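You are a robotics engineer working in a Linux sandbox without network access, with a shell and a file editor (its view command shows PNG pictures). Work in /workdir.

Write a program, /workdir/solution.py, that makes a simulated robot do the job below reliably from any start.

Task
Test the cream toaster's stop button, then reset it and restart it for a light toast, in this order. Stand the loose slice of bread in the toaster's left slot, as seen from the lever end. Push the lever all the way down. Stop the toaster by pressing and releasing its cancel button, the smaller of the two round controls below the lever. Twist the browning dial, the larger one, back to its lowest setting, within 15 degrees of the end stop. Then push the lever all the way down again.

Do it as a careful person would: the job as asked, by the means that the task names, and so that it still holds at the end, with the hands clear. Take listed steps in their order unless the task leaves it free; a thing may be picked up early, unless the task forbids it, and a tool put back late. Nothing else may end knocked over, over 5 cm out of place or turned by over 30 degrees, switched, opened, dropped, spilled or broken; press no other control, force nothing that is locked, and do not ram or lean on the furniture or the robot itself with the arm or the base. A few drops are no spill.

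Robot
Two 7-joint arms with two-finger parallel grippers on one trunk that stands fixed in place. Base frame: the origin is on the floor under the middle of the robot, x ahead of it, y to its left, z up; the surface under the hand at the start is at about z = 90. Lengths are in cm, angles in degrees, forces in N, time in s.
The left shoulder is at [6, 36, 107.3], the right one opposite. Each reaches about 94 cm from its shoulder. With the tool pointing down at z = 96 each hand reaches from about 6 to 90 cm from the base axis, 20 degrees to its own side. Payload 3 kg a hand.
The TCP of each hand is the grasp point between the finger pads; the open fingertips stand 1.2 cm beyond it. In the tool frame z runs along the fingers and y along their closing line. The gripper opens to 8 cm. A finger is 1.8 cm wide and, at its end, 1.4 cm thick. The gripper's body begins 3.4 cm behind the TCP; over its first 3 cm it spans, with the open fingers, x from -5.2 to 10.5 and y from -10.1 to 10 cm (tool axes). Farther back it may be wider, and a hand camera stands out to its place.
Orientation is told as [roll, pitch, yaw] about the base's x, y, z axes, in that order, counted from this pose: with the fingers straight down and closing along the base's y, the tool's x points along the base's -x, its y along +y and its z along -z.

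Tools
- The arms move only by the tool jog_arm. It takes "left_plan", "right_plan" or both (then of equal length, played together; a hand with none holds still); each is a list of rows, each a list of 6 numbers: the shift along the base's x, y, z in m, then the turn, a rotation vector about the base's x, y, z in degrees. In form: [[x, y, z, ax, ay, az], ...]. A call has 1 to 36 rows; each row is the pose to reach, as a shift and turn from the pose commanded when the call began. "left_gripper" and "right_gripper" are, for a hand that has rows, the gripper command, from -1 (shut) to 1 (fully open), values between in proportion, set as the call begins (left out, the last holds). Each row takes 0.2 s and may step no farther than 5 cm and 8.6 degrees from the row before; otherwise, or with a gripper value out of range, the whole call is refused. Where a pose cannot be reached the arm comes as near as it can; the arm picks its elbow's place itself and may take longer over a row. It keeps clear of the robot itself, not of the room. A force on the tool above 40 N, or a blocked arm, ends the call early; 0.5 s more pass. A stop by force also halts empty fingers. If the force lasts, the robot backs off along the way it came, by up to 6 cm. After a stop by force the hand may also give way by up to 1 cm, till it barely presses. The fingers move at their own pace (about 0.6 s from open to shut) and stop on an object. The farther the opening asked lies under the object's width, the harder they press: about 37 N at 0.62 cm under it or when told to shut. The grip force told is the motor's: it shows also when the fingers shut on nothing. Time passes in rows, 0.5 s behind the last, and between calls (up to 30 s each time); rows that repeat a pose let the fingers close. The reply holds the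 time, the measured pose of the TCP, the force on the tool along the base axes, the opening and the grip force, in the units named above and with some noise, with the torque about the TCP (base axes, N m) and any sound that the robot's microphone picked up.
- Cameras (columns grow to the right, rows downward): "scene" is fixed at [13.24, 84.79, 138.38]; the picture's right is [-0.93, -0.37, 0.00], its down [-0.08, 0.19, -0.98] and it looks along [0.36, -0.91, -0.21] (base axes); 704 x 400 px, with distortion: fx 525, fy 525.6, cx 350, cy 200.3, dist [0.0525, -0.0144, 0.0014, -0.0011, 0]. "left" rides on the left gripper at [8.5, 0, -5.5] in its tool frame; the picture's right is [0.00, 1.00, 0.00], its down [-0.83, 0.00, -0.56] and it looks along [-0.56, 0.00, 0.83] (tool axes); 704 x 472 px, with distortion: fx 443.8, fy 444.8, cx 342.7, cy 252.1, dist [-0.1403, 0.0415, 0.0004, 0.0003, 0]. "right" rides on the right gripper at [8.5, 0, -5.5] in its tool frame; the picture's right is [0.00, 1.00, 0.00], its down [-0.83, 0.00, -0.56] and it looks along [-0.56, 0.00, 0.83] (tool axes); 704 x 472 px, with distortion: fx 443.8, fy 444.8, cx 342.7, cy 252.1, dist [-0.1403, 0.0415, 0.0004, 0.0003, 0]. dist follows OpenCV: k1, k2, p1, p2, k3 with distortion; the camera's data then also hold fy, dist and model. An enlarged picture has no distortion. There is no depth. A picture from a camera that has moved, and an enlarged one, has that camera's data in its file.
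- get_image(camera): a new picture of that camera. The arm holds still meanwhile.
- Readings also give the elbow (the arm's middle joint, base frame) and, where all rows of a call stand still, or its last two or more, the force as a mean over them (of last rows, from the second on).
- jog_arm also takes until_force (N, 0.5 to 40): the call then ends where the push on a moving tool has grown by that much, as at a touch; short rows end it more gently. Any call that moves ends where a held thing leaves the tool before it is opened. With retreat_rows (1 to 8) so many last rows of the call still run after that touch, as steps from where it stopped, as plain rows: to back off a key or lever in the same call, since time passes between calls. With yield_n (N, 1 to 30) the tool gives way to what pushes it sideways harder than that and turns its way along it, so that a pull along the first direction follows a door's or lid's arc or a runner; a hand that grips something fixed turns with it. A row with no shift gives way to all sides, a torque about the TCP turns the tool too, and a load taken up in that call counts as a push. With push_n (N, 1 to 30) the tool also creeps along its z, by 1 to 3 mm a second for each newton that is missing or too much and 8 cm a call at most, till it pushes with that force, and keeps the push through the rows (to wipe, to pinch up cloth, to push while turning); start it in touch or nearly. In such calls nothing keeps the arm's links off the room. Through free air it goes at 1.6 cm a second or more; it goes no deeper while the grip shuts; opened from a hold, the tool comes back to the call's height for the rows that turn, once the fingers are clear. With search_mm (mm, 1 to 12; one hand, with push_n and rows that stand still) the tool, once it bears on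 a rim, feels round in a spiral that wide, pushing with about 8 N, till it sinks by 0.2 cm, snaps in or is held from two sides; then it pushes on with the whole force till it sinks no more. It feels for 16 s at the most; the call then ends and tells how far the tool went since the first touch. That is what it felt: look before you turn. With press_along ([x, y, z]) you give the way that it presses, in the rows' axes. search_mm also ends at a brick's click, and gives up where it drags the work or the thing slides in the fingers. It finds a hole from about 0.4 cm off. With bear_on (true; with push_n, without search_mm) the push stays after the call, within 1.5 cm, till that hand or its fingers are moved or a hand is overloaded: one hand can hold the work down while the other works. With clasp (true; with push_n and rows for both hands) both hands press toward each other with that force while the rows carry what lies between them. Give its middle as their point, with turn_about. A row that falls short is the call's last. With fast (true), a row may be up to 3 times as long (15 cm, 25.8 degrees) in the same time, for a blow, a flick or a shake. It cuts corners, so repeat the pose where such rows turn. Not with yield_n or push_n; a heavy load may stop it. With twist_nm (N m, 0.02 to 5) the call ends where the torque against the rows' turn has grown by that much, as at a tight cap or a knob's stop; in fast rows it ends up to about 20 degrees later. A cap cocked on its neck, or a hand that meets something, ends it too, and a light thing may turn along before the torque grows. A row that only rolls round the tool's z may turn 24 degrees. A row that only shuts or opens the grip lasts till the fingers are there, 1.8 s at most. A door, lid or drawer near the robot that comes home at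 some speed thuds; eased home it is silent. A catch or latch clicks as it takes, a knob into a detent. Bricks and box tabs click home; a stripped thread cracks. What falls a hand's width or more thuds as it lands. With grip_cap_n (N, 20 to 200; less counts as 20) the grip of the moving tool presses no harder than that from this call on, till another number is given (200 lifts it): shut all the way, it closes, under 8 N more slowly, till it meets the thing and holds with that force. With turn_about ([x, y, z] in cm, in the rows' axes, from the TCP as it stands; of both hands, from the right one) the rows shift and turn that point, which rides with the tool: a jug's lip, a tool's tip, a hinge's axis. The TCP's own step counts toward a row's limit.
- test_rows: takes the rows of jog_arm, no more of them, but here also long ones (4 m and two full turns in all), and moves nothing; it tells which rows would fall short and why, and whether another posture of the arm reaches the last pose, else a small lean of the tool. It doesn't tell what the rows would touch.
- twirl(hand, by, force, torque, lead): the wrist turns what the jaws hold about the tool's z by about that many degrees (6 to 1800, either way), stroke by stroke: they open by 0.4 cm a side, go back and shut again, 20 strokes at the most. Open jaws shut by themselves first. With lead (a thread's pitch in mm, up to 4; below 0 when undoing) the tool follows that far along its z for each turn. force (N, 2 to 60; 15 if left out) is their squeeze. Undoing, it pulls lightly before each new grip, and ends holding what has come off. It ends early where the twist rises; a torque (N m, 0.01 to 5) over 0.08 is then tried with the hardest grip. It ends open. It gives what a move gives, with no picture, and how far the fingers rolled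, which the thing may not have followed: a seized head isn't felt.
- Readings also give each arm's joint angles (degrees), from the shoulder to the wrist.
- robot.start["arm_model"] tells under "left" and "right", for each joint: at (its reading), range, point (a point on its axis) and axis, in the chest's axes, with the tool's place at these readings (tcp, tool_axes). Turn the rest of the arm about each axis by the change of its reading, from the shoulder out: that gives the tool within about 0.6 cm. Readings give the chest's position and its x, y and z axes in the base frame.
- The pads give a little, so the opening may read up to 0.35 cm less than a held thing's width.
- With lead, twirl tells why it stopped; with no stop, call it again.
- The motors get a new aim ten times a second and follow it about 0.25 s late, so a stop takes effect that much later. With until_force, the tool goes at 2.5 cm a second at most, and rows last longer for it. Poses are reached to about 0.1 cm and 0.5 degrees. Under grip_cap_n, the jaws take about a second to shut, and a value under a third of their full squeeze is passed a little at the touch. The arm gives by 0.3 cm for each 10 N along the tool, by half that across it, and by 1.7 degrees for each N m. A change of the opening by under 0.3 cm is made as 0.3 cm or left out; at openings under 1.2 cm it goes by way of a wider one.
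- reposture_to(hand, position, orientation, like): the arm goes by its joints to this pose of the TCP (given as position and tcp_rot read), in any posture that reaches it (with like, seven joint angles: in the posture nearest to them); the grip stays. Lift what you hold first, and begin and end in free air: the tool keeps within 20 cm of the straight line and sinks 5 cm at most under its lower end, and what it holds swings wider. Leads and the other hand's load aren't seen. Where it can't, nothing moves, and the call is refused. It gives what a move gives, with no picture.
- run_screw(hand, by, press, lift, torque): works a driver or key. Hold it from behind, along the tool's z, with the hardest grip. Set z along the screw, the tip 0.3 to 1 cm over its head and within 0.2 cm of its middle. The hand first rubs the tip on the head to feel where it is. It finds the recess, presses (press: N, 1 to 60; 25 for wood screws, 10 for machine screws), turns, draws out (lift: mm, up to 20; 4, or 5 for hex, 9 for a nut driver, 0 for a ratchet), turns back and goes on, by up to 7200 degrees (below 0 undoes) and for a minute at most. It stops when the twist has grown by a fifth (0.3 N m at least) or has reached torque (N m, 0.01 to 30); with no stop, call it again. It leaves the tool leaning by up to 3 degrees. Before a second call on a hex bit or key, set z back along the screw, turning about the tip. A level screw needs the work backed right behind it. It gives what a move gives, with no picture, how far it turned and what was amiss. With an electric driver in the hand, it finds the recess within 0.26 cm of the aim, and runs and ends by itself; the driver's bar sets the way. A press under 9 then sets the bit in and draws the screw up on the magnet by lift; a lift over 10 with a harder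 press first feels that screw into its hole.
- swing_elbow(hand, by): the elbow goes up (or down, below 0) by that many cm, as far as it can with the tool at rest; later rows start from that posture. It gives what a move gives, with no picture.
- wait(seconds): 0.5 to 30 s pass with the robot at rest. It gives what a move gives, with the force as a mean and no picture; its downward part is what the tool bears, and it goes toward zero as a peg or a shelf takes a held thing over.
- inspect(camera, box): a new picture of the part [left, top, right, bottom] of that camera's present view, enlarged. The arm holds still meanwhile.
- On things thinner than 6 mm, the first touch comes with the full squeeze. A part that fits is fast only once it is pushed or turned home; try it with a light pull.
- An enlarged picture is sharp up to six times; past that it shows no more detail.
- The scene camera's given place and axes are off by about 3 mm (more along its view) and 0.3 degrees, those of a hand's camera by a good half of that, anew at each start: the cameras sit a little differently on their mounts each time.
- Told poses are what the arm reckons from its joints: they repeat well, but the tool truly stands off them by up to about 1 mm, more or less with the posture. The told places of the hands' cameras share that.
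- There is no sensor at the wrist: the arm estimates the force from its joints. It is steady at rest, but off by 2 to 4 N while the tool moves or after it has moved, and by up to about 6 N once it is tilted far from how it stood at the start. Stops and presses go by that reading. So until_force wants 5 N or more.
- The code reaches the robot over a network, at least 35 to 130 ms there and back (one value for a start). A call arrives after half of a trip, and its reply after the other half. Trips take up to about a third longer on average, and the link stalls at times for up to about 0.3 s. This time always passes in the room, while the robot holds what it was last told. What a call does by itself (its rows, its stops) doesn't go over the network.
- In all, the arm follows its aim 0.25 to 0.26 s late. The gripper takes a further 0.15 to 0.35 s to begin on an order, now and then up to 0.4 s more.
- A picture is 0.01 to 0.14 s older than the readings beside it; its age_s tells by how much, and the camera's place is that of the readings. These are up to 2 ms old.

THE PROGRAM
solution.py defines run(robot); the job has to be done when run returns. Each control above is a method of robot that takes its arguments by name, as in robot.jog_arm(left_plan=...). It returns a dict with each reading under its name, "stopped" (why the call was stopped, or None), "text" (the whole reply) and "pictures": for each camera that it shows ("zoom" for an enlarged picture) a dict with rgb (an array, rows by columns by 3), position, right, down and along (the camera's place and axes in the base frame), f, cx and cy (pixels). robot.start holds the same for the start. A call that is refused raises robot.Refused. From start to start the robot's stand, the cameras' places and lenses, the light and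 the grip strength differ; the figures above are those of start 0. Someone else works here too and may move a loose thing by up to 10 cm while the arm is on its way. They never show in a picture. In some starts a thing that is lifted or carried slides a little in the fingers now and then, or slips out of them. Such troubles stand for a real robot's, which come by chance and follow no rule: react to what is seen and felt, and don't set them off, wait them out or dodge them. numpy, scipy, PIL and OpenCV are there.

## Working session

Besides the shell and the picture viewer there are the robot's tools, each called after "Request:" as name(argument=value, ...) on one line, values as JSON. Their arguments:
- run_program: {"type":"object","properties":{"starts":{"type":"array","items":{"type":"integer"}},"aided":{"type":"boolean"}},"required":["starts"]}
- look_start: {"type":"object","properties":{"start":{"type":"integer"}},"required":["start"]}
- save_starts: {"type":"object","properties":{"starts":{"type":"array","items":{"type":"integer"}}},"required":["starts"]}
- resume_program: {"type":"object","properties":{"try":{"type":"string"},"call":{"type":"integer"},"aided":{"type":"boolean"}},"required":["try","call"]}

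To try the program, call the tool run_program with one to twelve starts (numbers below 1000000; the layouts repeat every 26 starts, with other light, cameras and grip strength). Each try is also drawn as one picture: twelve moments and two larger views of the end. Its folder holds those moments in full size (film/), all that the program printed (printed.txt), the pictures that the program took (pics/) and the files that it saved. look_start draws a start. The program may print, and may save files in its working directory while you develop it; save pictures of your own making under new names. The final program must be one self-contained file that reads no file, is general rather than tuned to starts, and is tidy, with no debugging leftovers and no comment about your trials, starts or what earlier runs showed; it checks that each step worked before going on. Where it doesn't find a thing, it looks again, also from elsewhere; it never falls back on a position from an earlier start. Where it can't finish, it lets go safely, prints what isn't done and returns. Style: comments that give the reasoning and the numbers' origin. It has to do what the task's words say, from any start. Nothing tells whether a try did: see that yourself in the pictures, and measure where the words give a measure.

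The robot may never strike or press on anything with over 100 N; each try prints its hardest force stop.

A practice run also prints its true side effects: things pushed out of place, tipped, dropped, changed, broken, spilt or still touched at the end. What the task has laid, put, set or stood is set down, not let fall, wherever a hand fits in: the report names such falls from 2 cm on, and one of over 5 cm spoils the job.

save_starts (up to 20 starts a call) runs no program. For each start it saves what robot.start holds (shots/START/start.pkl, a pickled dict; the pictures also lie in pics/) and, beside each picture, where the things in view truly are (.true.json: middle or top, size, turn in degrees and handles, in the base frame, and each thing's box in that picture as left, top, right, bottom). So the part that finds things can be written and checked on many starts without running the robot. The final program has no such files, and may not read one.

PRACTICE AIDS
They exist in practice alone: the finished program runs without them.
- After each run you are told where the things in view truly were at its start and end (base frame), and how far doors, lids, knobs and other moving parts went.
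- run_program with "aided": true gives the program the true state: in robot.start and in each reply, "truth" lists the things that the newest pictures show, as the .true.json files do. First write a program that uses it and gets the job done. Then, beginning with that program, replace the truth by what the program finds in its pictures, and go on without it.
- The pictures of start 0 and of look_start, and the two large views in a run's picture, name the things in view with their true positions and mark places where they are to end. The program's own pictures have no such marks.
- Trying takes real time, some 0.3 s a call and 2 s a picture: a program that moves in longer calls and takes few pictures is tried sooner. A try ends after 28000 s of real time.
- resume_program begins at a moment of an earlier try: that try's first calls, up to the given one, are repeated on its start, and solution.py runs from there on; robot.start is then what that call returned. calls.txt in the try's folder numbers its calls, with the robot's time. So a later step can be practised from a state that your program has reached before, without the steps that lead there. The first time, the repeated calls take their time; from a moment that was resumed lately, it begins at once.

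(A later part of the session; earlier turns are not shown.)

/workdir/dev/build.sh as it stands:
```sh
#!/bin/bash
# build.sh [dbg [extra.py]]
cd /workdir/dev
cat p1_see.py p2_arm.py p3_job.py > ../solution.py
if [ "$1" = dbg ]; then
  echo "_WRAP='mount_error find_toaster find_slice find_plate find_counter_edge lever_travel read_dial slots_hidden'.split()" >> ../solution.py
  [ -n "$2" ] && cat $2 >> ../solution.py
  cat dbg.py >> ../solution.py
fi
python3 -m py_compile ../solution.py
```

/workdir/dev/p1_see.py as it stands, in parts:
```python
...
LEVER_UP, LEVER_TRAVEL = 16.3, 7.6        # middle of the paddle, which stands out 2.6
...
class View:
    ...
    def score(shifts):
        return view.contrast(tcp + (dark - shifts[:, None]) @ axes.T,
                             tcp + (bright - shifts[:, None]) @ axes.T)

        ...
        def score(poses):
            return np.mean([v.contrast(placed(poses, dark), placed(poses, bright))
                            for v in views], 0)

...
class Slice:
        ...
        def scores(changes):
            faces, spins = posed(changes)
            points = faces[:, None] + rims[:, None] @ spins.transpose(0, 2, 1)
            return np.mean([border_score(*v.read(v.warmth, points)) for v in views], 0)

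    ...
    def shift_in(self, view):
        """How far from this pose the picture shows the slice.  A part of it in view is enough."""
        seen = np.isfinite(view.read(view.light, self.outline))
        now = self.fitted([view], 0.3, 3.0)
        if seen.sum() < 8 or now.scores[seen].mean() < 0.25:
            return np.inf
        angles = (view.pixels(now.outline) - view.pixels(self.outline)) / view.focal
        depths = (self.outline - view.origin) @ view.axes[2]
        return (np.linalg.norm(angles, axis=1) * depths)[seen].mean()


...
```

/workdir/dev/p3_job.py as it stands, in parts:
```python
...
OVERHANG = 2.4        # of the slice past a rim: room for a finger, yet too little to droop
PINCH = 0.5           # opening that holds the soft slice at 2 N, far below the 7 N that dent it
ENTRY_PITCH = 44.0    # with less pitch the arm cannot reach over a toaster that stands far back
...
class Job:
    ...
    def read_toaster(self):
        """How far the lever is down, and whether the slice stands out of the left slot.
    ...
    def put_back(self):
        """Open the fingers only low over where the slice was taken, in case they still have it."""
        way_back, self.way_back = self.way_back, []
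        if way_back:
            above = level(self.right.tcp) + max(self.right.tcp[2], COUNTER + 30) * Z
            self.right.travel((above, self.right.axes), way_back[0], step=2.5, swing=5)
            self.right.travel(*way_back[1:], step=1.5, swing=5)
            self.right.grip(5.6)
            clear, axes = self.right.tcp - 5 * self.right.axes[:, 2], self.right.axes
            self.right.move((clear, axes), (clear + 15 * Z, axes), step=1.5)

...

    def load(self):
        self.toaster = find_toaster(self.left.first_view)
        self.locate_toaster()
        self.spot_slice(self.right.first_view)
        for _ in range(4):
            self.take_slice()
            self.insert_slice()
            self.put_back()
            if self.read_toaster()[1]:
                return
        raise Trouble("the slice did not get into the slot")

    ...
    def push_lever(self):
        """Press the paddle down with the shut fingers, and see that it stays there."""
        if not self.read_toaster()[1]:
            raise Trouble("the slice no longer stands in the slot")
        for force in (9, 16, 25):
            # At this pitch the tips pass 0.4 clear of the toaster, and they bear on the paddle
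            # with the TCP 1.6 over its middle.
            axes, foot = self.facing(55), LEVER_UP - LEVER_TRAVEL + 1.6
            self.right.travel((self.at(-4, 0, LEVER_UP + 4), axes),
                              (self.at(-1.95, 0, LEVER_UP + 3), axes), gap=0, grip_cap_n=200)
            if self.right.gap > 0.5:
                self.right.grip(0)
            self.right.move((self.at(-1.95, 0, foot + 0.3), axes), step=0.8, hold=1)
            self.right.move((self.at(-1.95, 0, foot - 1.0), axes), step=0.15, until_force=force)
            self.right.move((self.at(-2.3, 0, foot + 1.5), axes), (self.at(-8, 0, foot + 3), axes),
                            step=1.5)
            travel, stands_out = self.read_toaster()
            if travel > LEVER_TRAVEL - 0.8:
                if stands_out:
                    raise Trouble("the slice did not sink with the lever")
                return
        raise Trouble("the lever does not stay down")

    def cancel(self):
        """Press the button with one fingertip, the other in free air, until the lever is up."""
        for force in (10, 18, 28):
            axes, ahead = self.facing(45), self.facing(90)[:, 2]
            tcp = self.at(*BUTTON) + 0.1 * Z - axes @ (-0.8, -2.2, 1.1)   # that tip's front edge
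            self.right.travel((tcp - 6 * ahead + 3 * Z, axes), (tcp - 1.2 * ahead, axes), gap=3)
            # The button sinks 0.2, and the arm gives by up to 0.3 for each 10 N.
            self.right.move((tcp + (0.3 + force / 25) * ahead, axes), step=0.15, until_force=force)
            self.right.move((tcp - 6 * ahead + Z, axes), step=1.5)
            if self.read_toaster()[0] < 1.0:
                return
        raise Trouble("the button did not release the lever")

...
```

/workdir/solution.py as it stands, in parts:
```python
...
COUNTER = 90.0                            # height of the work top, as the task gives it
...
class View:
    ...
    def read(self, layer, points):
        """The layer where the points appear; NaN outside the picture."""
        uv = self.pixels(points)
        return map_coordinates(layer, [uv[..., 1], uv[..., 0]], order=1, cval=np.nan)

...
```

View /workdir/dev/m2.png

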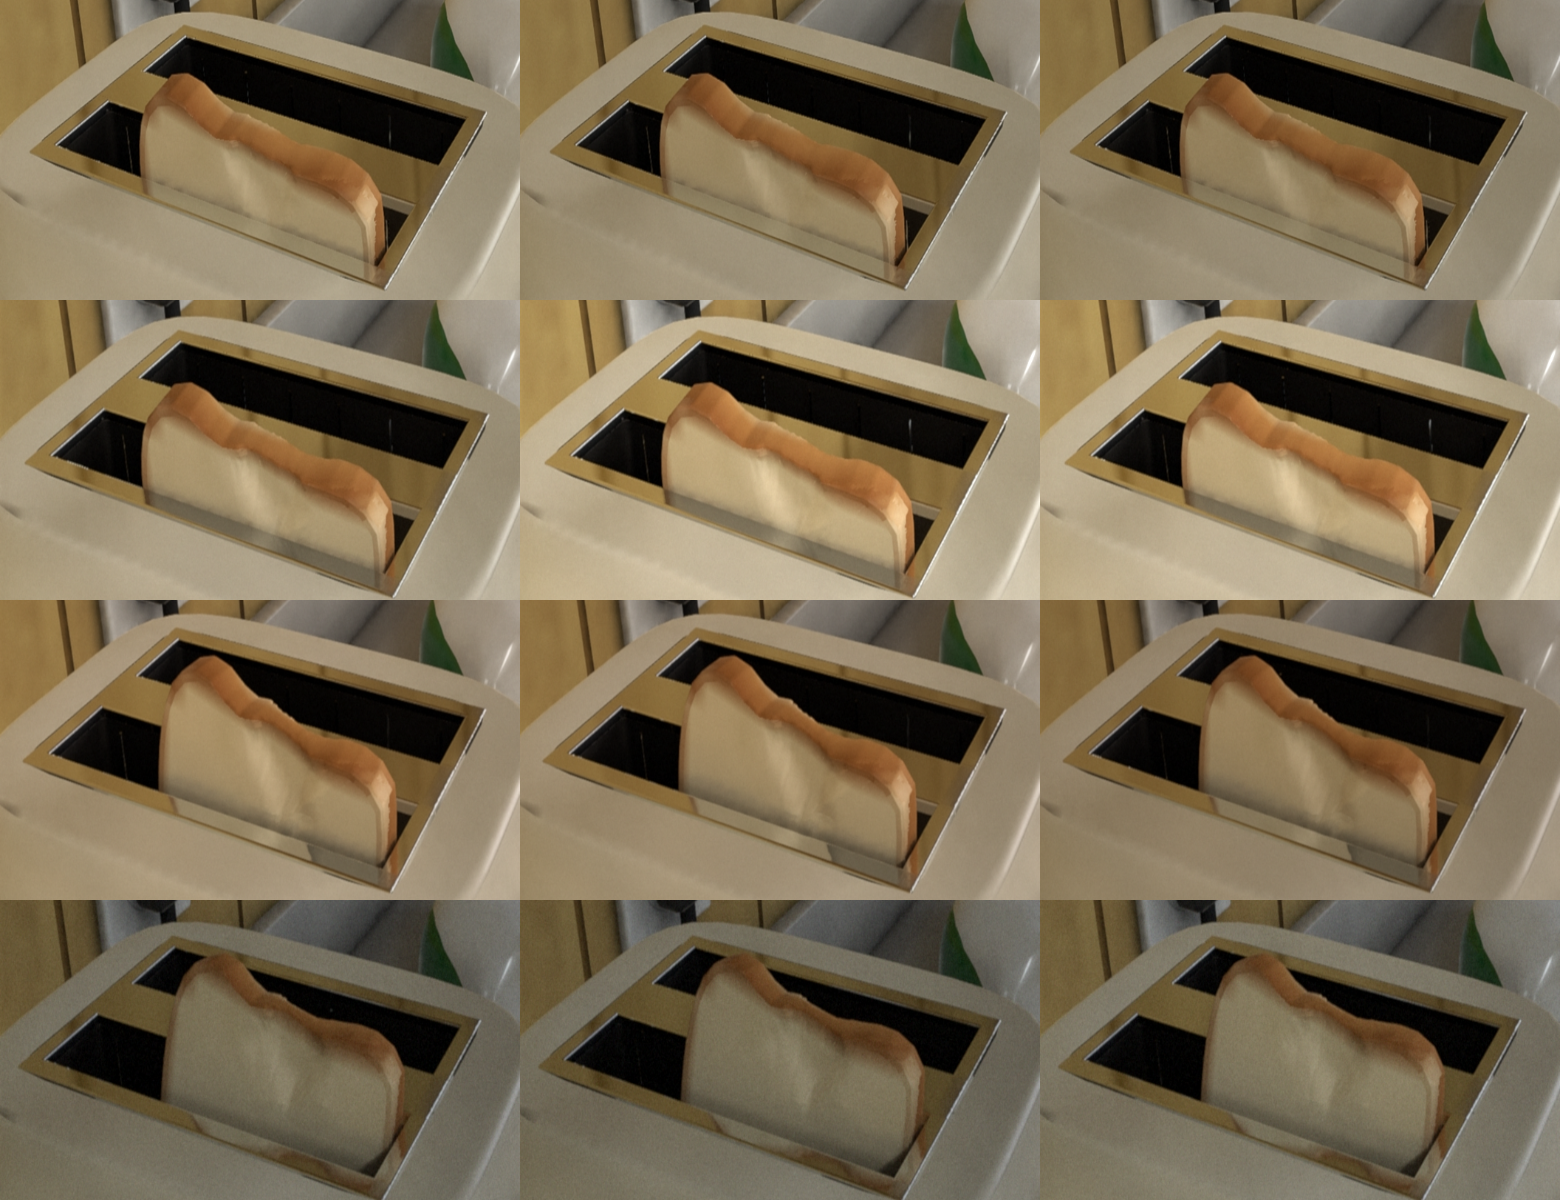

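```bash
cd /workdir/dev; python3 - <<'EOF'
def sub(f, a, b):
    s=open(f).read(); assert s.count(a)==1,(f,a,s.count(a)); open(f,'w').write(s.replace(a,b))
f='p3_job.py'
sub(f,'PINCH = 0.5           # opening that holds the soft slice at 2 N, far below the 7 N that dent it',
 'PINCH = 0.55          # opening that holds the soft slice at 2 N; tighter only marks it more')
sub(f,'max(self.right.tcp[2], COUNTER + 30) * Z','max(self.right.tcp[2], COUNTER + 32) * Z')
EOF
./build.sh; cd ..; wc -l solution.py; awk 'length>100{print FNR": "length}' solution.py; python3 -m pyflakes solution.py 2>&1 | head; grep -n -i -E "trial|start[^\"\[]|debug|truth|open\(|run [0-9]" solution.py; sed -n '/^# -* job$/,$p' solution.py | sed -n 1,260p
```

```text
917 solution.py
python3.13: No module named pyflakes
1:"""Load a slice into the toaster, start it, cancel, turn the dial to its lowest, start it again.
82:        trials = best + offsets * shrink ** k
83:        values = score(trials)
84:        best = trials[values.argmax()]
410:        self.note(robot.start)
641:    def way_round_plate(self, start, goal):
642:        """Level points from start to a goal at the counter's edge that keep a slice off the plate.
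646:        a, b = level(start - self.plate), level(goal - self.plate)
# --------------------------------------------------------------------------------------- job

OVERHANG = 2.4        # of the slice past a rim: room for a finger, yet too little to droop
PINCH = 0.55          # opening that holds the soft slice at 2 N; tighter only marks it more
ENTRY_PITCH = 44.0    # with less pitch the arm cannot reach over a toaster that stands far back
SEATED_PITCH = 37.0   # the same at the foot of the way down
PLATE_BERTH = 15.7    # the plate's radius and half the slice's diagonal
DIP = 0.35            # how deep fingertips go into the crumb to draw the slice, at a few N


class Job:
    def __init__(self, robot):
        self.left, self.right = Arm(robot, "left"), Arm(robot, "right")
        self.toaster = None       # x, y and yaw
        self.plate = -500.0 * Y   # its middle; far out of the way until it is seen
        self.front = None         # x of the counter's edge
        self.slice_at = None      # where the slice last lay
        self.way_back = []        # while the slice may be in the fingers: how it was lifted

    # ---- the toaster's place

    def at(self, *point):
        """A point of the toaster's frame in the base frame."""
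        return placed(self.toaster, point)[0]

    def facing(self, pitch, yaw=0.0):
        return tilted(pitch, self.toaster[2] + yaw)

    def search_toaster(self):
        """Look for it with the left camera from a row of high places."""
        for y, yaw in ((10, 0), (10, -25), (30, 0), (5, -45)):
            self.left.travel((np.array([45.0, y, 130.0]), tilted(10, yaw)))
            self.toaster = find_toaster(self.left.view())
            if self.toaster is not None:
                return
        raise Trouble("the toaster was not found")

    def toaster_stayed(self, view):
        """Find the toaster anew, since it is loose.  Tells whether it stands where it stood."""
        before, now = self.toaster, find_toaster(view, self.toaster)
        if now is not None:
            self.toaster = now
        return now is not None and np.linalg.norm(now[:2] - before[:2]) < 1.0

    def side_view(self):
        """A picture from its left, which shows the slots, the lever end and a held slice."""
        pose = aimed_pose(self.at(-8, 28, 39), self.at(3, 0, 27))
        if not self.left.is_at(*pose):
            self.left.travel(pose)
        return self.left.view()

    def locate_toaster(self):
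        """Find it from the side, which is sure as long as nothing hides its slots."""
        for attempt in range(4):
            if self.toaster is None or attempt == 2:
                self.search_toaster()
            if self.toaster_stayed(self.side_view()):
                return
        raise Trouble("the toaster was lost from sight")

    def read_toaster(self):
        """How far the lever is down, and whether the slice stands out of the left slot.

        Such a slice hides 10 to 13 cm of that slot from the side, and much of the other one.  So
        it is the view from the front that finds the toaster and shows the right slot to be empty.
        """
        for attempt in range(5):
            if attempt == 3:
                self.search_toaster()
            self.right.travel(aimed_pose(self.at(-21, 0, 27), self.at(0, 0, 13)), gap=8)
            front = self.right.view()
            if self.toaster_stayed(front):
                side = self.side_view()
                self.toaster = fit_toaster([side, front], self.toaster)[0]
                travel = lever_travel(front, self.toaster)
                if travel is not None:
                    return travel, (slots_hidden(side, self.toaster)[0] > 7
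                                    and slots_hidden(front, self.toaster)[1] < 5)
        raise Trouble("the lever was not found")

    # ---- finding the slice

    def look_down(self, target):
        """The right camera looks at target from above, with the fingers higher than the toaster.

        It stays where the arm reaches, and on the right of the other hand.
        """
        place = np.array([np.clip(target[0] - 6, 34, 62),
                          np.clip(target[1], -60, self.toaster[1]), COUNTER + 30])
        tcp, axes = camera_pose(place, tilted(-12))
        above = level(self.right.tcp) + max(self.right.tcp[2], tcp[2] - 4) * Z
        self.right.travel((above, self.right.axes), (tcp, axes), gap=8)
        return self.right.view()

    def spot_slice(self, view):
        """Note the likeliest place in a wide view, anywhere that the right hand can work."""
        bread, _ = find_slice([view], np.array([58, -25, COUNTER + 2]), np.eye(3), (30, 48))
        self.slice_at = bread.middle

    def survey(self):
        """The lying slice, seen from close above.  Where it is not, wide looks are tried."""
        for y in (None, -30, -10, -55):
            if y is not None:
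                self.right.travel((np.array([42.0, y, 130.0]), DOWN), gap=8)
                self.spot_slice(self.right.view())
            for _ in range(3):
                aim = level(self.slice_at) + (COUNTER + 2) * Z
                view = self.look_down(aim)
                bread, quality = find_slice([view], aim, np.eye(3), (18, 22))
                self.slice_at = bread.middle
                if np.linalg.norm(bread.middle - aim) < 4:
                    if quality < 0.3:               # from here the slice gives 0.45, clutter 0.2
                        break
                    plate = find_plate(view, bread.middle)
                    self.plate = self.plate if plate is None else plate
                    return bread
        raise Trouble("the slice was not found")

    # ---- taking it: it is wider than the grip, so one edge is first made to overhang

    def push_slice(self, bread, way, distance):
        """Slide the slice along way with the shut fingers, which skim the plate 3 mm clear."""
        rear = bread.edge(-way)
        sole = lattice((-0.9, 0.9), (-1.2, 0.0, 1.2), (1.2,))
        outside = np.clip(rear[2] - COUNTER - 1.4, 0, 2.4)      # just under the rear edge

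        def pose(along):
            spot = rear + along * way
            # Leaning forward lifts the fingers' heel off the rim's slope behind the slice.
            lean = np.interp((self.plate - spot) @ way, (-1, 2.5, 4.5, 8, 9.5), (0, 5, 14, 14, 0))
            axes = tilted(lean, heading(-way))
            tcp = spot - axes @ (0.9, 0, 1.2)
            corners = tcp + sole @ axes.T
            radii = np.linalg.norm(level(corners - self.plate), axis=1)
            ground = np.interp(radii, (5.0, 7.8, 8.7, 9.5), (0.95, 2.4, 2.4, outside))
            tcp = tcp + Z * ((COUNTER + ground - corners[:, 2]).max() + 0.3)
            return tcp, axes @ turn(Z, 180 * (way[0] > 0.75))   # the wrist cannot face backwards

        tcp, axes = pose(-0.5)
        self.right.travel((tcp + 5 * Z, axes), gap=0)
        if bread.shift_in(self.right.view()) > 1.0:
            return
        if not self.right.move((tcp, axes), step=1.0, until_force=6):
            # The soft edge gives by about 0.3 before the slice follows.
            self.right.move(*map(pose, np.arange(distance + 0.3, -0.5, -0.7)[::-1]),
                            step=0.8, until_force=8)
            self.slice_at = bread.middle + distance * way
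        self.right.move((self.right.tcp - 0.7 * way + 2 * Z, self.right.axes), step=1.0)

    def way_round_plate(self, start, goal):
        """Level points from start to a goal at the counter's edge that keep a slice off the plate.

        Before the plate there is no room, so the way leads straight off it and round its back.
        """
        a, b = level(start - self.plate), level(goal - self.plate)
        offsets = np.linspace(a, b, 16)
        if np.linalg.norm(offsets, axis=1).min() < PLATE_BERTH - 1:
            arc = [turn(Z, h) @ X * PLATE_BERTH for h in np.linspace(heading(a), heading(b), 12)]
            offsets = np.vstack([np.linspace(a, arc[0], 6), arc[1:-1], np.linspace(arc[-1], b, 6)])
        offsets[:, 0] = np.maximum(offsets[:, 0], min(a[0], b[0]))
        return level(self.plate) + offsets

    def draw_slice(self, bread, goal, spin):
        """Draw the slice to goal with two fingertips on top of it, and turn it by spin."""
        path = self.way_round_plate(bread.middle, goal)
        # The middle of a slice that leans on the rim sinks as it is drawn off.
        radii = np.linalg.norm(level(path - self.plate), axis=1)
        tops = COUNTER + SLICE_THICK + np.interp(radii, (8, 11, 14), (2.0, 1.0, 0.0))
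        # The hand needs 8 cm before the toaster, and it turns only on the last part of the way.
        touch = -X * np.clip(path[:, 0].max() + 8 - self.toaster[0], 0, 2.5)
        yaws = spin * np.clip(np.linspace(-1.5, 1.1, len(path)), 0, 1)
        # At this pitch the tips reach 1.3 below the TCP.
        poses = [(spot + turn(Z, yaw) @ touch + (top + 1.3 - DIP) * Z, tilted(10, yaw))
                 for spot, yaw, top in zip(path, yaws, tops)]
        tcp, axes = poses[0]
        self.right.travel((level(tcp) - 3 * X + self.right.tcp[2] * Z, axes), gap=3)
        if self.right.move((tcp + 6 * Z, axes), until_force=8):
            raise Trouble("the slice lies out of the hand's reach")
        if bread.shift_in(self.right.view()) > 1.5:
            return
        if not self.right.move((tcp, axes), step=0.8, until_force=6):
            self.right.move(*poses[1:], step=0.8, swing=4, until_force=8)
            self.slice_at = self.right.tcp
        self.right.move((self.right.tcp + 3 * Z, self.right.axes), step=1.0)

    def scoop_slice(self, bread, way, height):
        """Put one finger under the overhanging edge, pinch the slice and hang it upright.

        The hand is 20 cm wide, so the counter lets it lean only 42 degrees from upright.  It comes
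        35 degrees askew, so that the slice later hangs level from a hand that reaches forward.
        """
        edge = level(bread.edge(way)) + (COUNTER + height) * Z
        edge -= 1.3 * np.cross(Z, way)                      # the askew fingers end up mid-edge
        axes = turn(Z, heading(-way) - 125) @ turn(X, 42) @ DOWN
        across = axes[:, 1]
        tcp = edge + 0.6 * axes[:, 2] + 2.8 * across        # the edge meets the lower pad's root
        self.right.travel((tcp + 3 * way + 9 * Z, axes), gap=5.6)
        if bread.shift_in(self.right.view()) > 1.0:
            return
        if self.right.move((tcp + 3 * way, axes), step=1.5, until_force=7):
            return
        tcp, under = tcp - 0.6 * way + 1.8 * Z, tcp
        self.right.move((under, axes), (tcp, axes), step=0.6)
        self.right.move((tcp - 0.5 * across, axes), step=0.2, gap=3)
        self.right.grip(PINCH)
        tcp, upright = self.right.tcp, tilted(35, heading(-way) - 90)
        lift = [(tcp - 2 * way + 4 * Z, axes), (tcp - 4 * way + 12 * Z, upright)]
        above = level(tcp - 9 * way) + (COUNTER + 28) * Z, upright      # well inside the rim
        self.way_back = [above, *lift[::-1], (tcp - 2 * way + 2.5 * Z, axes)]
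        self.right.travel(*lift, step=1.0, swing=4)
        self.right.travel(above, step=2.5)

    def take_from_plate(self, bread):
        """One step towards a pinch at the plate's right rim, where the hand has most room."""
        way = bread.side_facing(-Y)
        edge = bread.edge(way) - self.plate
        aside = edge @ np.cross(Z, way)
        missing = OVERHANG + np.sqrt(max(PLATE_RADIUS ** 2 - aside ** 2, 0)) - edge @ way
        if abs(aside) > 2.5:
            self.push_slice(bread, -np.sign(aside) * np.cross(Z, way), abs(aside))
        elif not -1.2 < missing < 0.6:
            self.push_slice(bread, np.sign(missing) * way, max(abs(missing), 1.3))
        else:
            self.scoop_slice(bread, way, 2.5)               # the height of the rim

    def take_from_counter(self, bread):
        """One step towards a pinch at the counter's front edge, to the left of the plate."""
        for x in (40, 33, 50):
            if self.front is None:
                self.front = find_counter_edge(self.look_down((x, -25)), -25)
        if self.front is None:
            raise Trouble("the counter's edge was not found")
        # This near the trunk the wrist reaches the pinch only for a slice that is turned 20
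        # degrees to the left and does not lie straight before the shoulder.
        wish = turn(Z, 20) @ -X
        lane = max(self.plate[1] + PLATE_BERTH, -18)
        way = bread.side_facing(wish)
        spin = heading(-wish) - heading(-way)
        x = self.front - OVERHANG - 0.2 - wish[0] * (bread.edge(way) - bread.middle) @ way
        if abs(bread.middle[0] - x) > 0.6 or abs(bread.middle[1] - lane) > 2 or abs(spin) > 8:
            self.draw_slice(bread, np.array([x, lane, COUNTER]), spin)
        else:
            self.scoop_slice(bread, way, -0.3)

    def take_slice(self):
        """Look before each step, since the slice may have been moved or not have followed."""
        for _ in range(10):
            bread = self.survey()
            if np.linalg.norm(level(bread.middle - self.plate)) < PLATE_RADIUS + 0.8:
                self.take_from_plate(bread)
            else:
                self.take_from_counter(bread)
            if self.way_back:
                return
        raise Trouble("the slice could not be picked up")

    def put_back(self):
        """Open the fingers only low over where the slice was taken, in case they still have it."""
        way_back, self.way_back = self.way_back, []
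        if way_back:
```

```bash
cd /workdir/dev; python3 - <<'EOF'
def sub(f, a, b):
    s=open(f).read(); assert s.count(a)==1,(f,a,s.count(a)); open(f,'w').write(s.replace(a,b))
sub('p1_see.py','''        trials = best + offsets * shrink ** k
        values = score(trials)
        best = trials[values.argmax()]''','''        candidates = best + offsets * shrink ** k
        values = score(candidates)
        best = candidates[values.argmax()]''')
sub('p1_see.py','''        if seen.sum() < 8 or now.scores[seen].mean() < 0.25:
''','''        if seen.sum() < 8 or now.scores[seen].mean() < 0.25:    # a slice in place gives 0.4 or more
''')
f='p3_job.py'
sub(f,'''        """Find the toaster anew, since it is loose.  Tells whether it stands where it stood."""''',
'''        """Find the loose toaster anew.  Tells whether it stayed, within twice a fit's error."""''')
sub(f,'''            ground = np.interp(radii,''','''            # The plate's profile: its floor, the slope up to the rim, and what lies outside.
            ground = np.interp(radii,''')
sub(f,'''        if abs(aside) > 2.5:
''','''        if abs(aside) > 2.5:                                # else a corner overhangs, not an edge
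''')
sub(f,'''        for force in (9, 16, 25):
''','''        for force in (9, 16, 25):                   # gently first; a lever may take up to 25 N
''')
sub(f,'''        for force in (10, 18, 28):
''','''        for force in (10, 18, 28):                  # the same, and 3 N for the reading's error
''')
sub(f,'''            travel, stands_out = self.read_toaster()
            if travel > LEVER_TRAVEL - 0.8:
''','''            travel, stands_out = self.read_toaster()
            if travel > LEVER_TRAVEL - 0.8:         # unlatched, it would have sprung right up
''')
sub(f,'''# the same, and 3 N for the reading's error''','''# up to 25 N, and 3 for the reading's error''')
sub(f,'''    def load(self):
''','''    def load(self):
        """Stand the slice in the left slot.  One that is lost on the way is looked for again."""
''')
EOF
./build.sh; cd ..; awk 'length>100{print FNR": "length}' solution.py; sed -n '/    def put_back/,$p' solution.py; python3 - <<'EOF'
import ast,re
s=open('/workdir/solution.py').read(); t=ast.parse(s)
names=[n.name for n in ast.walk(t) if isinstance(n,(ast.FunctionDef,ast.ClassDef))]+[x.id for n in t.body if isinstance(n,ast.Assign) for tg in n.targets for x in ast.walk(tg) if isinstance(x,ast.Name)]
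print('unused:',[n for n in names if len(re.findall(r'\b'+n+r'\b',s))<2])
EOF
```

```text
    def put_back(self):
        """Open the fingers only low over where the slice was taken, in case they still have it."""
        way_back, self.way_back = self.way_back, []
        if way_back:
            above = level(self.right.tcp) + max(self.right.tcp[2], COUNTER + 32) * Z
            self.right.travel((above, self.right.axes), way_back[0], step=2.5, swing=5)
            self.right.travel(*way_back[1:], step=1.5, swing=5)
            self.right.grip(5.6)
            clear, axes = self.right.tcp - 5 * self.right.axes[:, 2], self.right.axes
            self.right.move((clear, axes), (clear + 15 * Z, axes), step=1.5)

    # ---- loading it

    def measure_held(self):
        """The held slice in the tool frame, or None if the fingers are empty.

        The pinch twists it by some degrees, so it is shown to the left camera at two angles.
        """
        views = []
        for yaw in (45, 0):
            self.right.travel((self.at(-8, -2, 32), self.facing(ENTRY_PITCH, yaw)),
                              step=2.5, swing=5, hold=2)
            views.append(self.left.view(self.right.tcp - 3.5 * Z, 10).riding_with(self.right))
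        face = self.right.axes.T @ (-4.5 * Z) + SLICE_THICK / 2 * Y     # it hangs from its edge
        bread, quality = find_slice(views[::-1], face, turn(X, -90), (11, 11))
        return bread if quality > 0.23 else None    # a held slice gives over 0.35, clutter 0.1

    def slot_pose(self, bread, pitch, lowest):
        """The tool's pose that has the held slice in line with the left slot, this far down."""
        axes = turn(Z, 90 - heading(tilted(pitch) @ bread.normal)) @ tilted(pitch)
        points = bread.outline @ axes.T
        # The fingers are too thick for the slot, and their tips reach 1.5 below the TCP.
        z = max(lowest - points[:, 2].min(), TOASTER_TOP + 1.8)
        inside = points[points[:, 2] < max(points[:, 2].min() + 4, TOASTER_TOP + 1 - z)]
        x = SLOT_FROM + 1.0 + max(4.2, -inside[:, 0].min())
        y = SLOT_Y - (inside[:, 1].min() + inside[:, 1].max()) / 2
        return self.at(x, y, z), turn(Z, self.toaster[2]) @ axes

    def insert_slice(self):
        """Lower the slice into the left slot, one corner first, and let go on the carriage."""
        # A shift since it was measured is a slide; the slot forgives one of about a centimetre.
        for slack in (0.6, 0.8, 1.0, 1.0):
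            bread = self.measure_held()
            if bread is None:
                return
            self.locate_toaster()
            over = self.slot_pose(bread, ENTRY_PITCH, TOASTER_TOP + 1.3)
            self.right.travel(over, step=2.5, hold=2)
            side = self.left.view()
            stayed = self.toaster_stayed(side)
            if not stayed or bread.shift_in(side.riding_with(self.right)) > slack:
                continue
            down = [self.slot_pose(bread, pitch, lowest) for pitch, lowest in
                    zip(np.linspace(ENTRY_PITCH, SEATED_PITCH, 5),
                        np.linspace(TOASTER_TOP - 0.5, CARRIAGE + 0.1, 5))]
            self.right.move(*down, step=0.6, until_force=7)
            if self.right.is_at(*down[-1]):
                self.right.grip(3.5)
                self.way_back = []
                self.right.travel((self.right.tcp - 2 * self.right.axes[:, 2], self.right.axes),
                                  (self.at(2, SLOT_Y, 28), self.facing(ENTRY_PITCH)), step=1.5)
                return
            self.right.travel(over, step=1.0)

    def load(self):
        """Stand the slice in the left slot.  One that is lost on the way is looked for again."""
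        self.toaster = find_toaster(self.left.first_view)
        self.locate_toaster()
        self.spot_slice(self.right.first_view)
        for _ in range(4):
            self.take_slice()
            self.insert_slice()
            self.put_back()
            if self.read_toaster()[1]:
                return
        raise Trouble("the slice did not get into the slot")

    # ---- the controls

    def push_lever(self):
        """Press the paddle down with the shut fingers, and see that it stays there."""
        if not self.read_toaster()[1]:
            raise Trouble("the slice no longer stands in the slot")
        for force in (9, 16, 25):                   # gently first; a lever may take up to 25 N
            # At this pitch the tips pass 0.4 clear of the toaster, and they bear on the paddle
            # with the TCP 1.6 over its middle.
            axes, foot = self.facing(55), LEVER_UP - LEVER_TRAVEL + 1.6
            self.right.travel((self.at(-4, 0, LEVER_UP + 4), axes),
                              (self.at(-1.95, 0, LEVER_UP + 3), axes), gap=0, grip_cap_n=200)
            if self.right.gap > 0.5:
                self.right.grip(0)
            self.right.move((self.at(-1.95, 0, foot + 0.3), axes), step=0.8, hold=1)
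            self.right.move((self.at(-1.95, 0, foot - 1.0), axes), step=0.15, until_force=force)
            self.right.move((self.at(-2.3, 0, foot + 1.5), axes), (self.at(-8, 0, foot + 3), axes),
                            step=1.5)
            travel, stands_out = self.read_toaster()
            if travel > LEVER_TRAVEL - 0.8:         # unlatched, it would have sprung right up
                if stands_out:
                    raise Trouble("the slice did not sink with the lever")
                return
        raise Trouble("the lever does not stay down")

    def cancel(self):
        """Press the button with one fingertip, the other in free air, until the lever is up."""
        for force in (10, 18, 28):                  # up to 25 N, and 3 for the reading's error
            axes, ahead = self.facing(45), self.facing(90)[:, 2]
            tcp = self.at(*BUTTON) + 0.1 * Z - axes @ (-0.8, -2.2, 1.1)   # that tip's front edge
            self.right.travel((tcp - 6 * ahead + 3 * Z, axes), (tcp - 1.2 * ahead, axes), gap=3)
            # The button sinks 0.2, and the arm gives by up to 0.3 for each 10 N.
            self.right.move((tcp + (0.3 + force / 25) * ahead, axes), step=0.15, until_force=force)
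            self.right.move((tcp - 6 * ahead + Z, axes), step=1.5)
            if self.read_toaster()[0] < 1.0:
                return
        raise Trouble("the button did not release the lever")

    def dial_pose(self, middle, twist, back):
        """The fingers either side of the dial, turned about its axis.  The hand leans to clear
        the counter."""
        ahead = self.facing(90)[:, 2]
        axes = turn(ahead, twist) @ self.facing(42)
        return middle - back * ahead - axes @ (0, 0, 0.3), axes

    def reset_dial(self):
        """Turn the dial anticlockwise to its stop, reading its pointer before and after."""
        middle = self.at(*DIAL)
        for _ in range(8):
            self.right.travel(self.dial_pose(middle, 0, 5), gap=4.2)
            reading = read_dial(self.right.view(), self.toaster)
            if reading is None:
                self.read_toaster()
                middle = self.at(*DIAL)
                continue
            middle, angle = reading
            if angle < 7:                           # half of the 15 degrees that the task allows
                return
            # Past 20 degrees either way an end of the hand would touch the counter.
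            strokes = int(np.ceil(angle / 38))
            half = (angle + 2) / strokes / 2
            self.right.travel(self.dial_pose(middle, half, 2))
            for _ in range(strokes):
                self.right.move(self.dial_pose(middle, half, 0.05), step=0.6, until_force=7)
                self.right.grip(0, grip_cap_n=20)
                self.right.move(*[self.dial_pose(middle, a, 0.05)
                                  for a in np.linspace(half, -half, 9)[1:]], twist_nm=0.7)
                self.right.grip(4.2)
                self.right.move(*[self.dial_pose(middle, a, 0.4) for a in (0, half)])
        raise Trouble("the dial did not reach its stop")

    def let_go(self):
        """Lay down what may be held, open the fingers and back away along them."""
        self.put_back()
        self.right.grip(max(self.right.gap, 4.2))
        self.right.move((self.right.tcp - 8 * self.right.axes[:, 2], self.right.axes), step=1.5)


def run(robot):
    job = Job(robot)
    steps = [("stand the slice in the left slot", job.load),
             ("push the lever down", job.push_lever),
             ("press cancel", job.cancel),
             ("turn the dial to its lowest", job.reset_dial),
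             ("push the lever down again", job.push_lever)]
    for number, (_, step) in enumerate(steps):
        try:
            step()
        except (Trouble, robot.Refused) as reason:
            print(f"Stopped: {reason}.  Not done: " + "; ".join(n for n, _ in steps[number:]))
            with suppress(Trouble, robot.Refused):
                job.let_go()
            return
    print("Done.")
unused: ['run']
```

```bash
cd /workdir/dev; for r in 022_start33 022_start34 022_start36 022_start38 023_start35 023_start31; do echo "== $r"; grep -E "^t=[0-9.]+ cancel" ../runs/$r/log.txt | sed -E 's/ q=\[[-0-9, ]*\]//; s/ +/ /g; s/r=\[[^]]*\]//' | cut -c1-220; done; grep -h -B1 -A3 "^t=[0-9.]* cancel" ../runs/022_start33/log.txt | tail -12 | cut -c1-150; cat e9.py | head -30
```

```text
== 022_start33
t=84.8 cancel r p=[69.61 0.29 94.08] e=0.10  F=[-2.0, -0.9, 1.9] g=2.98/0.1 
t=88.2 cancel r p=[70.98 0.47 94.17] e=0.66  F=[-3.0, 1.0, 3.3] g=2.96/0.0 stopped in row 14 (right hand): the force on the tool changed by as mu heard: pop, click
t=89.8 cancel r p=[65.02 -0.01 95.05] e=0.30  F=[0.5, -0.3, 2.7] g=2.98/0.0 
== 022_start34
t=83.6 cancel r p=[69.82 -4.8 94.04] e=0.11  F=[-2.3, 0.3, -1.7] g=2.99/0.1 
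t=86.8 cancel r p=[71.09 -4.84 94.2 ] e=0.62  F=[-4.3, -0.5, -1.7] g=2.99/0.0 stopped in row 13 (right hand): the force on the tool changed by as mu heard: pop, click
t=88.4 cancel r p=[65.09 -4.97 95.06] e=0.14  F=[-1.3, 0.0, -2.1] g=2.99/0.1 
== 022_start36
t=82.2 cancel r p=[69.76 0.25 94.02] e=0.12  F=[-0.7, 1.5, -0.6] g=3.04/0.0 
t=85.5 cancel r p=[70.98 0.3 94.19] e=0.62  F=[-5.1, 0.5, -1.0] g=3.04/0.0 stopped in row 13 (right hand): the force on the tool changed by as mu heard: pop, click
t=87.1 cancel r p=[64.97 0.12 95.11] e=0.12  F=[0.6, 1.2, 0.8] g=3.04/0.1 
== 022_start38
t=83.3 cancel r p=[69.77 0.06 94.04] e=0.08  F=[-1.1, -1.3, -2.4] g=3.02/0.1 
t=86.4 cancel r p=[71.08 0.16 94.17] e=0.56  F=[-4.6, 0.5, -2.3] g=3.02/0.1 stopped in row 12 (right hand): the force on the tool changed by as mu heard: pop, click
t=88.0 cancel r p=[64.99 -0.02 95.15] e=0.12  F=[-1.0, 0.4, -3.8] g=3.02/0.1 
== 023_start35
t=251.8 cancel r p=[64.85 -9.84 94.14] e=0.12  F=[-1.0, -0.9, -0.3] g=3.04/0.0 
t=254.8 cancel<_run_code r p=[66.13 -9.73 94.12] e=0.53  F=[-9.8, -0.7, -1.9] g=3.04/0.0 heard: pop, click
t=256.4 cancel<_run_code r p=[60.46 -9.99 95.17] e=0.54  F=[0.8, -0.1, -0.8] g=3.04/0.1 
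== 023_start31
t=204.1 cancel r p=[69.8 -4.82 93.95] e=0.17  F=[-0.5, -2.6, 1.5] g=2.99/0.0 
t=207.4 cancel<_run_code r p=[71.01 -4.77 94.11] e=0.76  F=[-4.1, -3.0, 0.4] g=2.99/0.0 stopped in row 14 (right hand): the force on the tool changed by as mu heard: pop, click
t=209.0 cancel<_run_code r p=[65.14 -4.91 95.13] e=0.12  F=[0.9, -2.8, -1.1] g=2.99/0.0 
    slots_hidden [2.25, 1.25]
t=84.8 cancel r p=[69.61  0.29 94.08] e=0.10 r=[-0.4, -45.1, -0.2] F=[-2.0, -0.9, 1.9] g=2.98/0.1 q=[20, 32, 11, 102, -82, 26, 98] 
t=88.2 cancel r p=[70.98  0.47 94.17] e=0.66 r=[0.0, -44.9, -0.1] F=[-3.0, 1.0, 3.3] g=2.96/0.0 q=[19, 34, 12, 100, -80, 25, 96] stopped in row 14 (ri
t=89.8 cancel r p=[65.02 -0.01 95.05] e=0.30 r=[0.0, -45.2, 0.0] F=[0.5, -0.3, 2.7] g=2.98/0.0 q=[21, 25, 11, 111, -84, 25, 104] 
t=91.7 read_toaster<cancel r p=[ 61.73  -4.97 115.  ] e=0.08 r=[0.1, -22.0, 0.0] F=[1.1, -1.2, 0.5] g=7.96/0.1 q=[7, 4, 26, 108, -17, 50, 41] 
  PIC 16 get_image left ([83.7, -1.9, 106.9], 112.4)
    find_toaster [72.68 -4.92 -0.42]
def run(robot):
    b=Bot(robot); fx,fy=72.8,-5.0; Z=np.array([0,0,1.]); X=np.array([1.,0,0]); h='right'
    def tilt(phi): return rot([0,1,0],-phi)@R0
    def tr():
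        print('   ',[(n[8:],truth(b.rep,n)['now']) for n in('toaster lever','toaster cancel button','toaster browning dial') if truth(b.rep,n)], truth(b.rep,'toaster') and truth(b.rep,'toaster')['centre'])
    b.move('left',*look_pose([62,22,106],[72,-5,97],[1,0.3,0])); PL=b.pic('left')
    def snap(): b.zoom('left',[70,-5,97],8,P=PL); tr()
    Q=tilt(45); g=3.0
    btn=np.array([fx-0.5,fy+3,93.9]); tip=Q@[-0.8,-(g/2+0.7),1.1]
    b.move(h,btn-tip-X*3+Z*1,Q,gap=g); b.move(h,btn-tip-X*1,Q,step=1); snap(); b.pic(h)
    b.move(h,btn-tip+X*0.6,Q,step=0.15,until_force=12,tag='press'); snap()
    b.move(h,btn-tip-X*3,Q,step=1,tag='back'); snap()
    dial=np.array([fx,fy-3,93.8]); pad=tilt(42)@[0,0,0.3]
    def at(psi,out):
        T=rot(X,psi); return dial+T@(-X*out-pad),T@tilt(42)
    b.move(h,*at(20,4.5),gap=4.2,tag='pre')
    for k in range(3):
        b.move(h,*at(20,1.4),step=0.6,until_force=7,tag='in'); snap()
        b.grip(h,0,grip_cap_n=20,n=6); 
        r=b.path(h,[at(a,1.4) for a in np.linspace(16,-20,10)],twist_nm=0.3,tag='turn'); print(r['right_moment']); snap()
        b.grip(h,4.2)
        b.path(h,[at(a,1.6) for a in np.linspace(-16,20,7)],tag='return')
    b.move(h,*at(0,6)); snap(); b.pic(h)
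```

```bash
cd /workdir/dev; ./build.sh; cp ../solution.py final_a.py; md5sum ../solution.py
```

```text
2de51df9d687f99f90fa6725e9116298  ../solution.py
```

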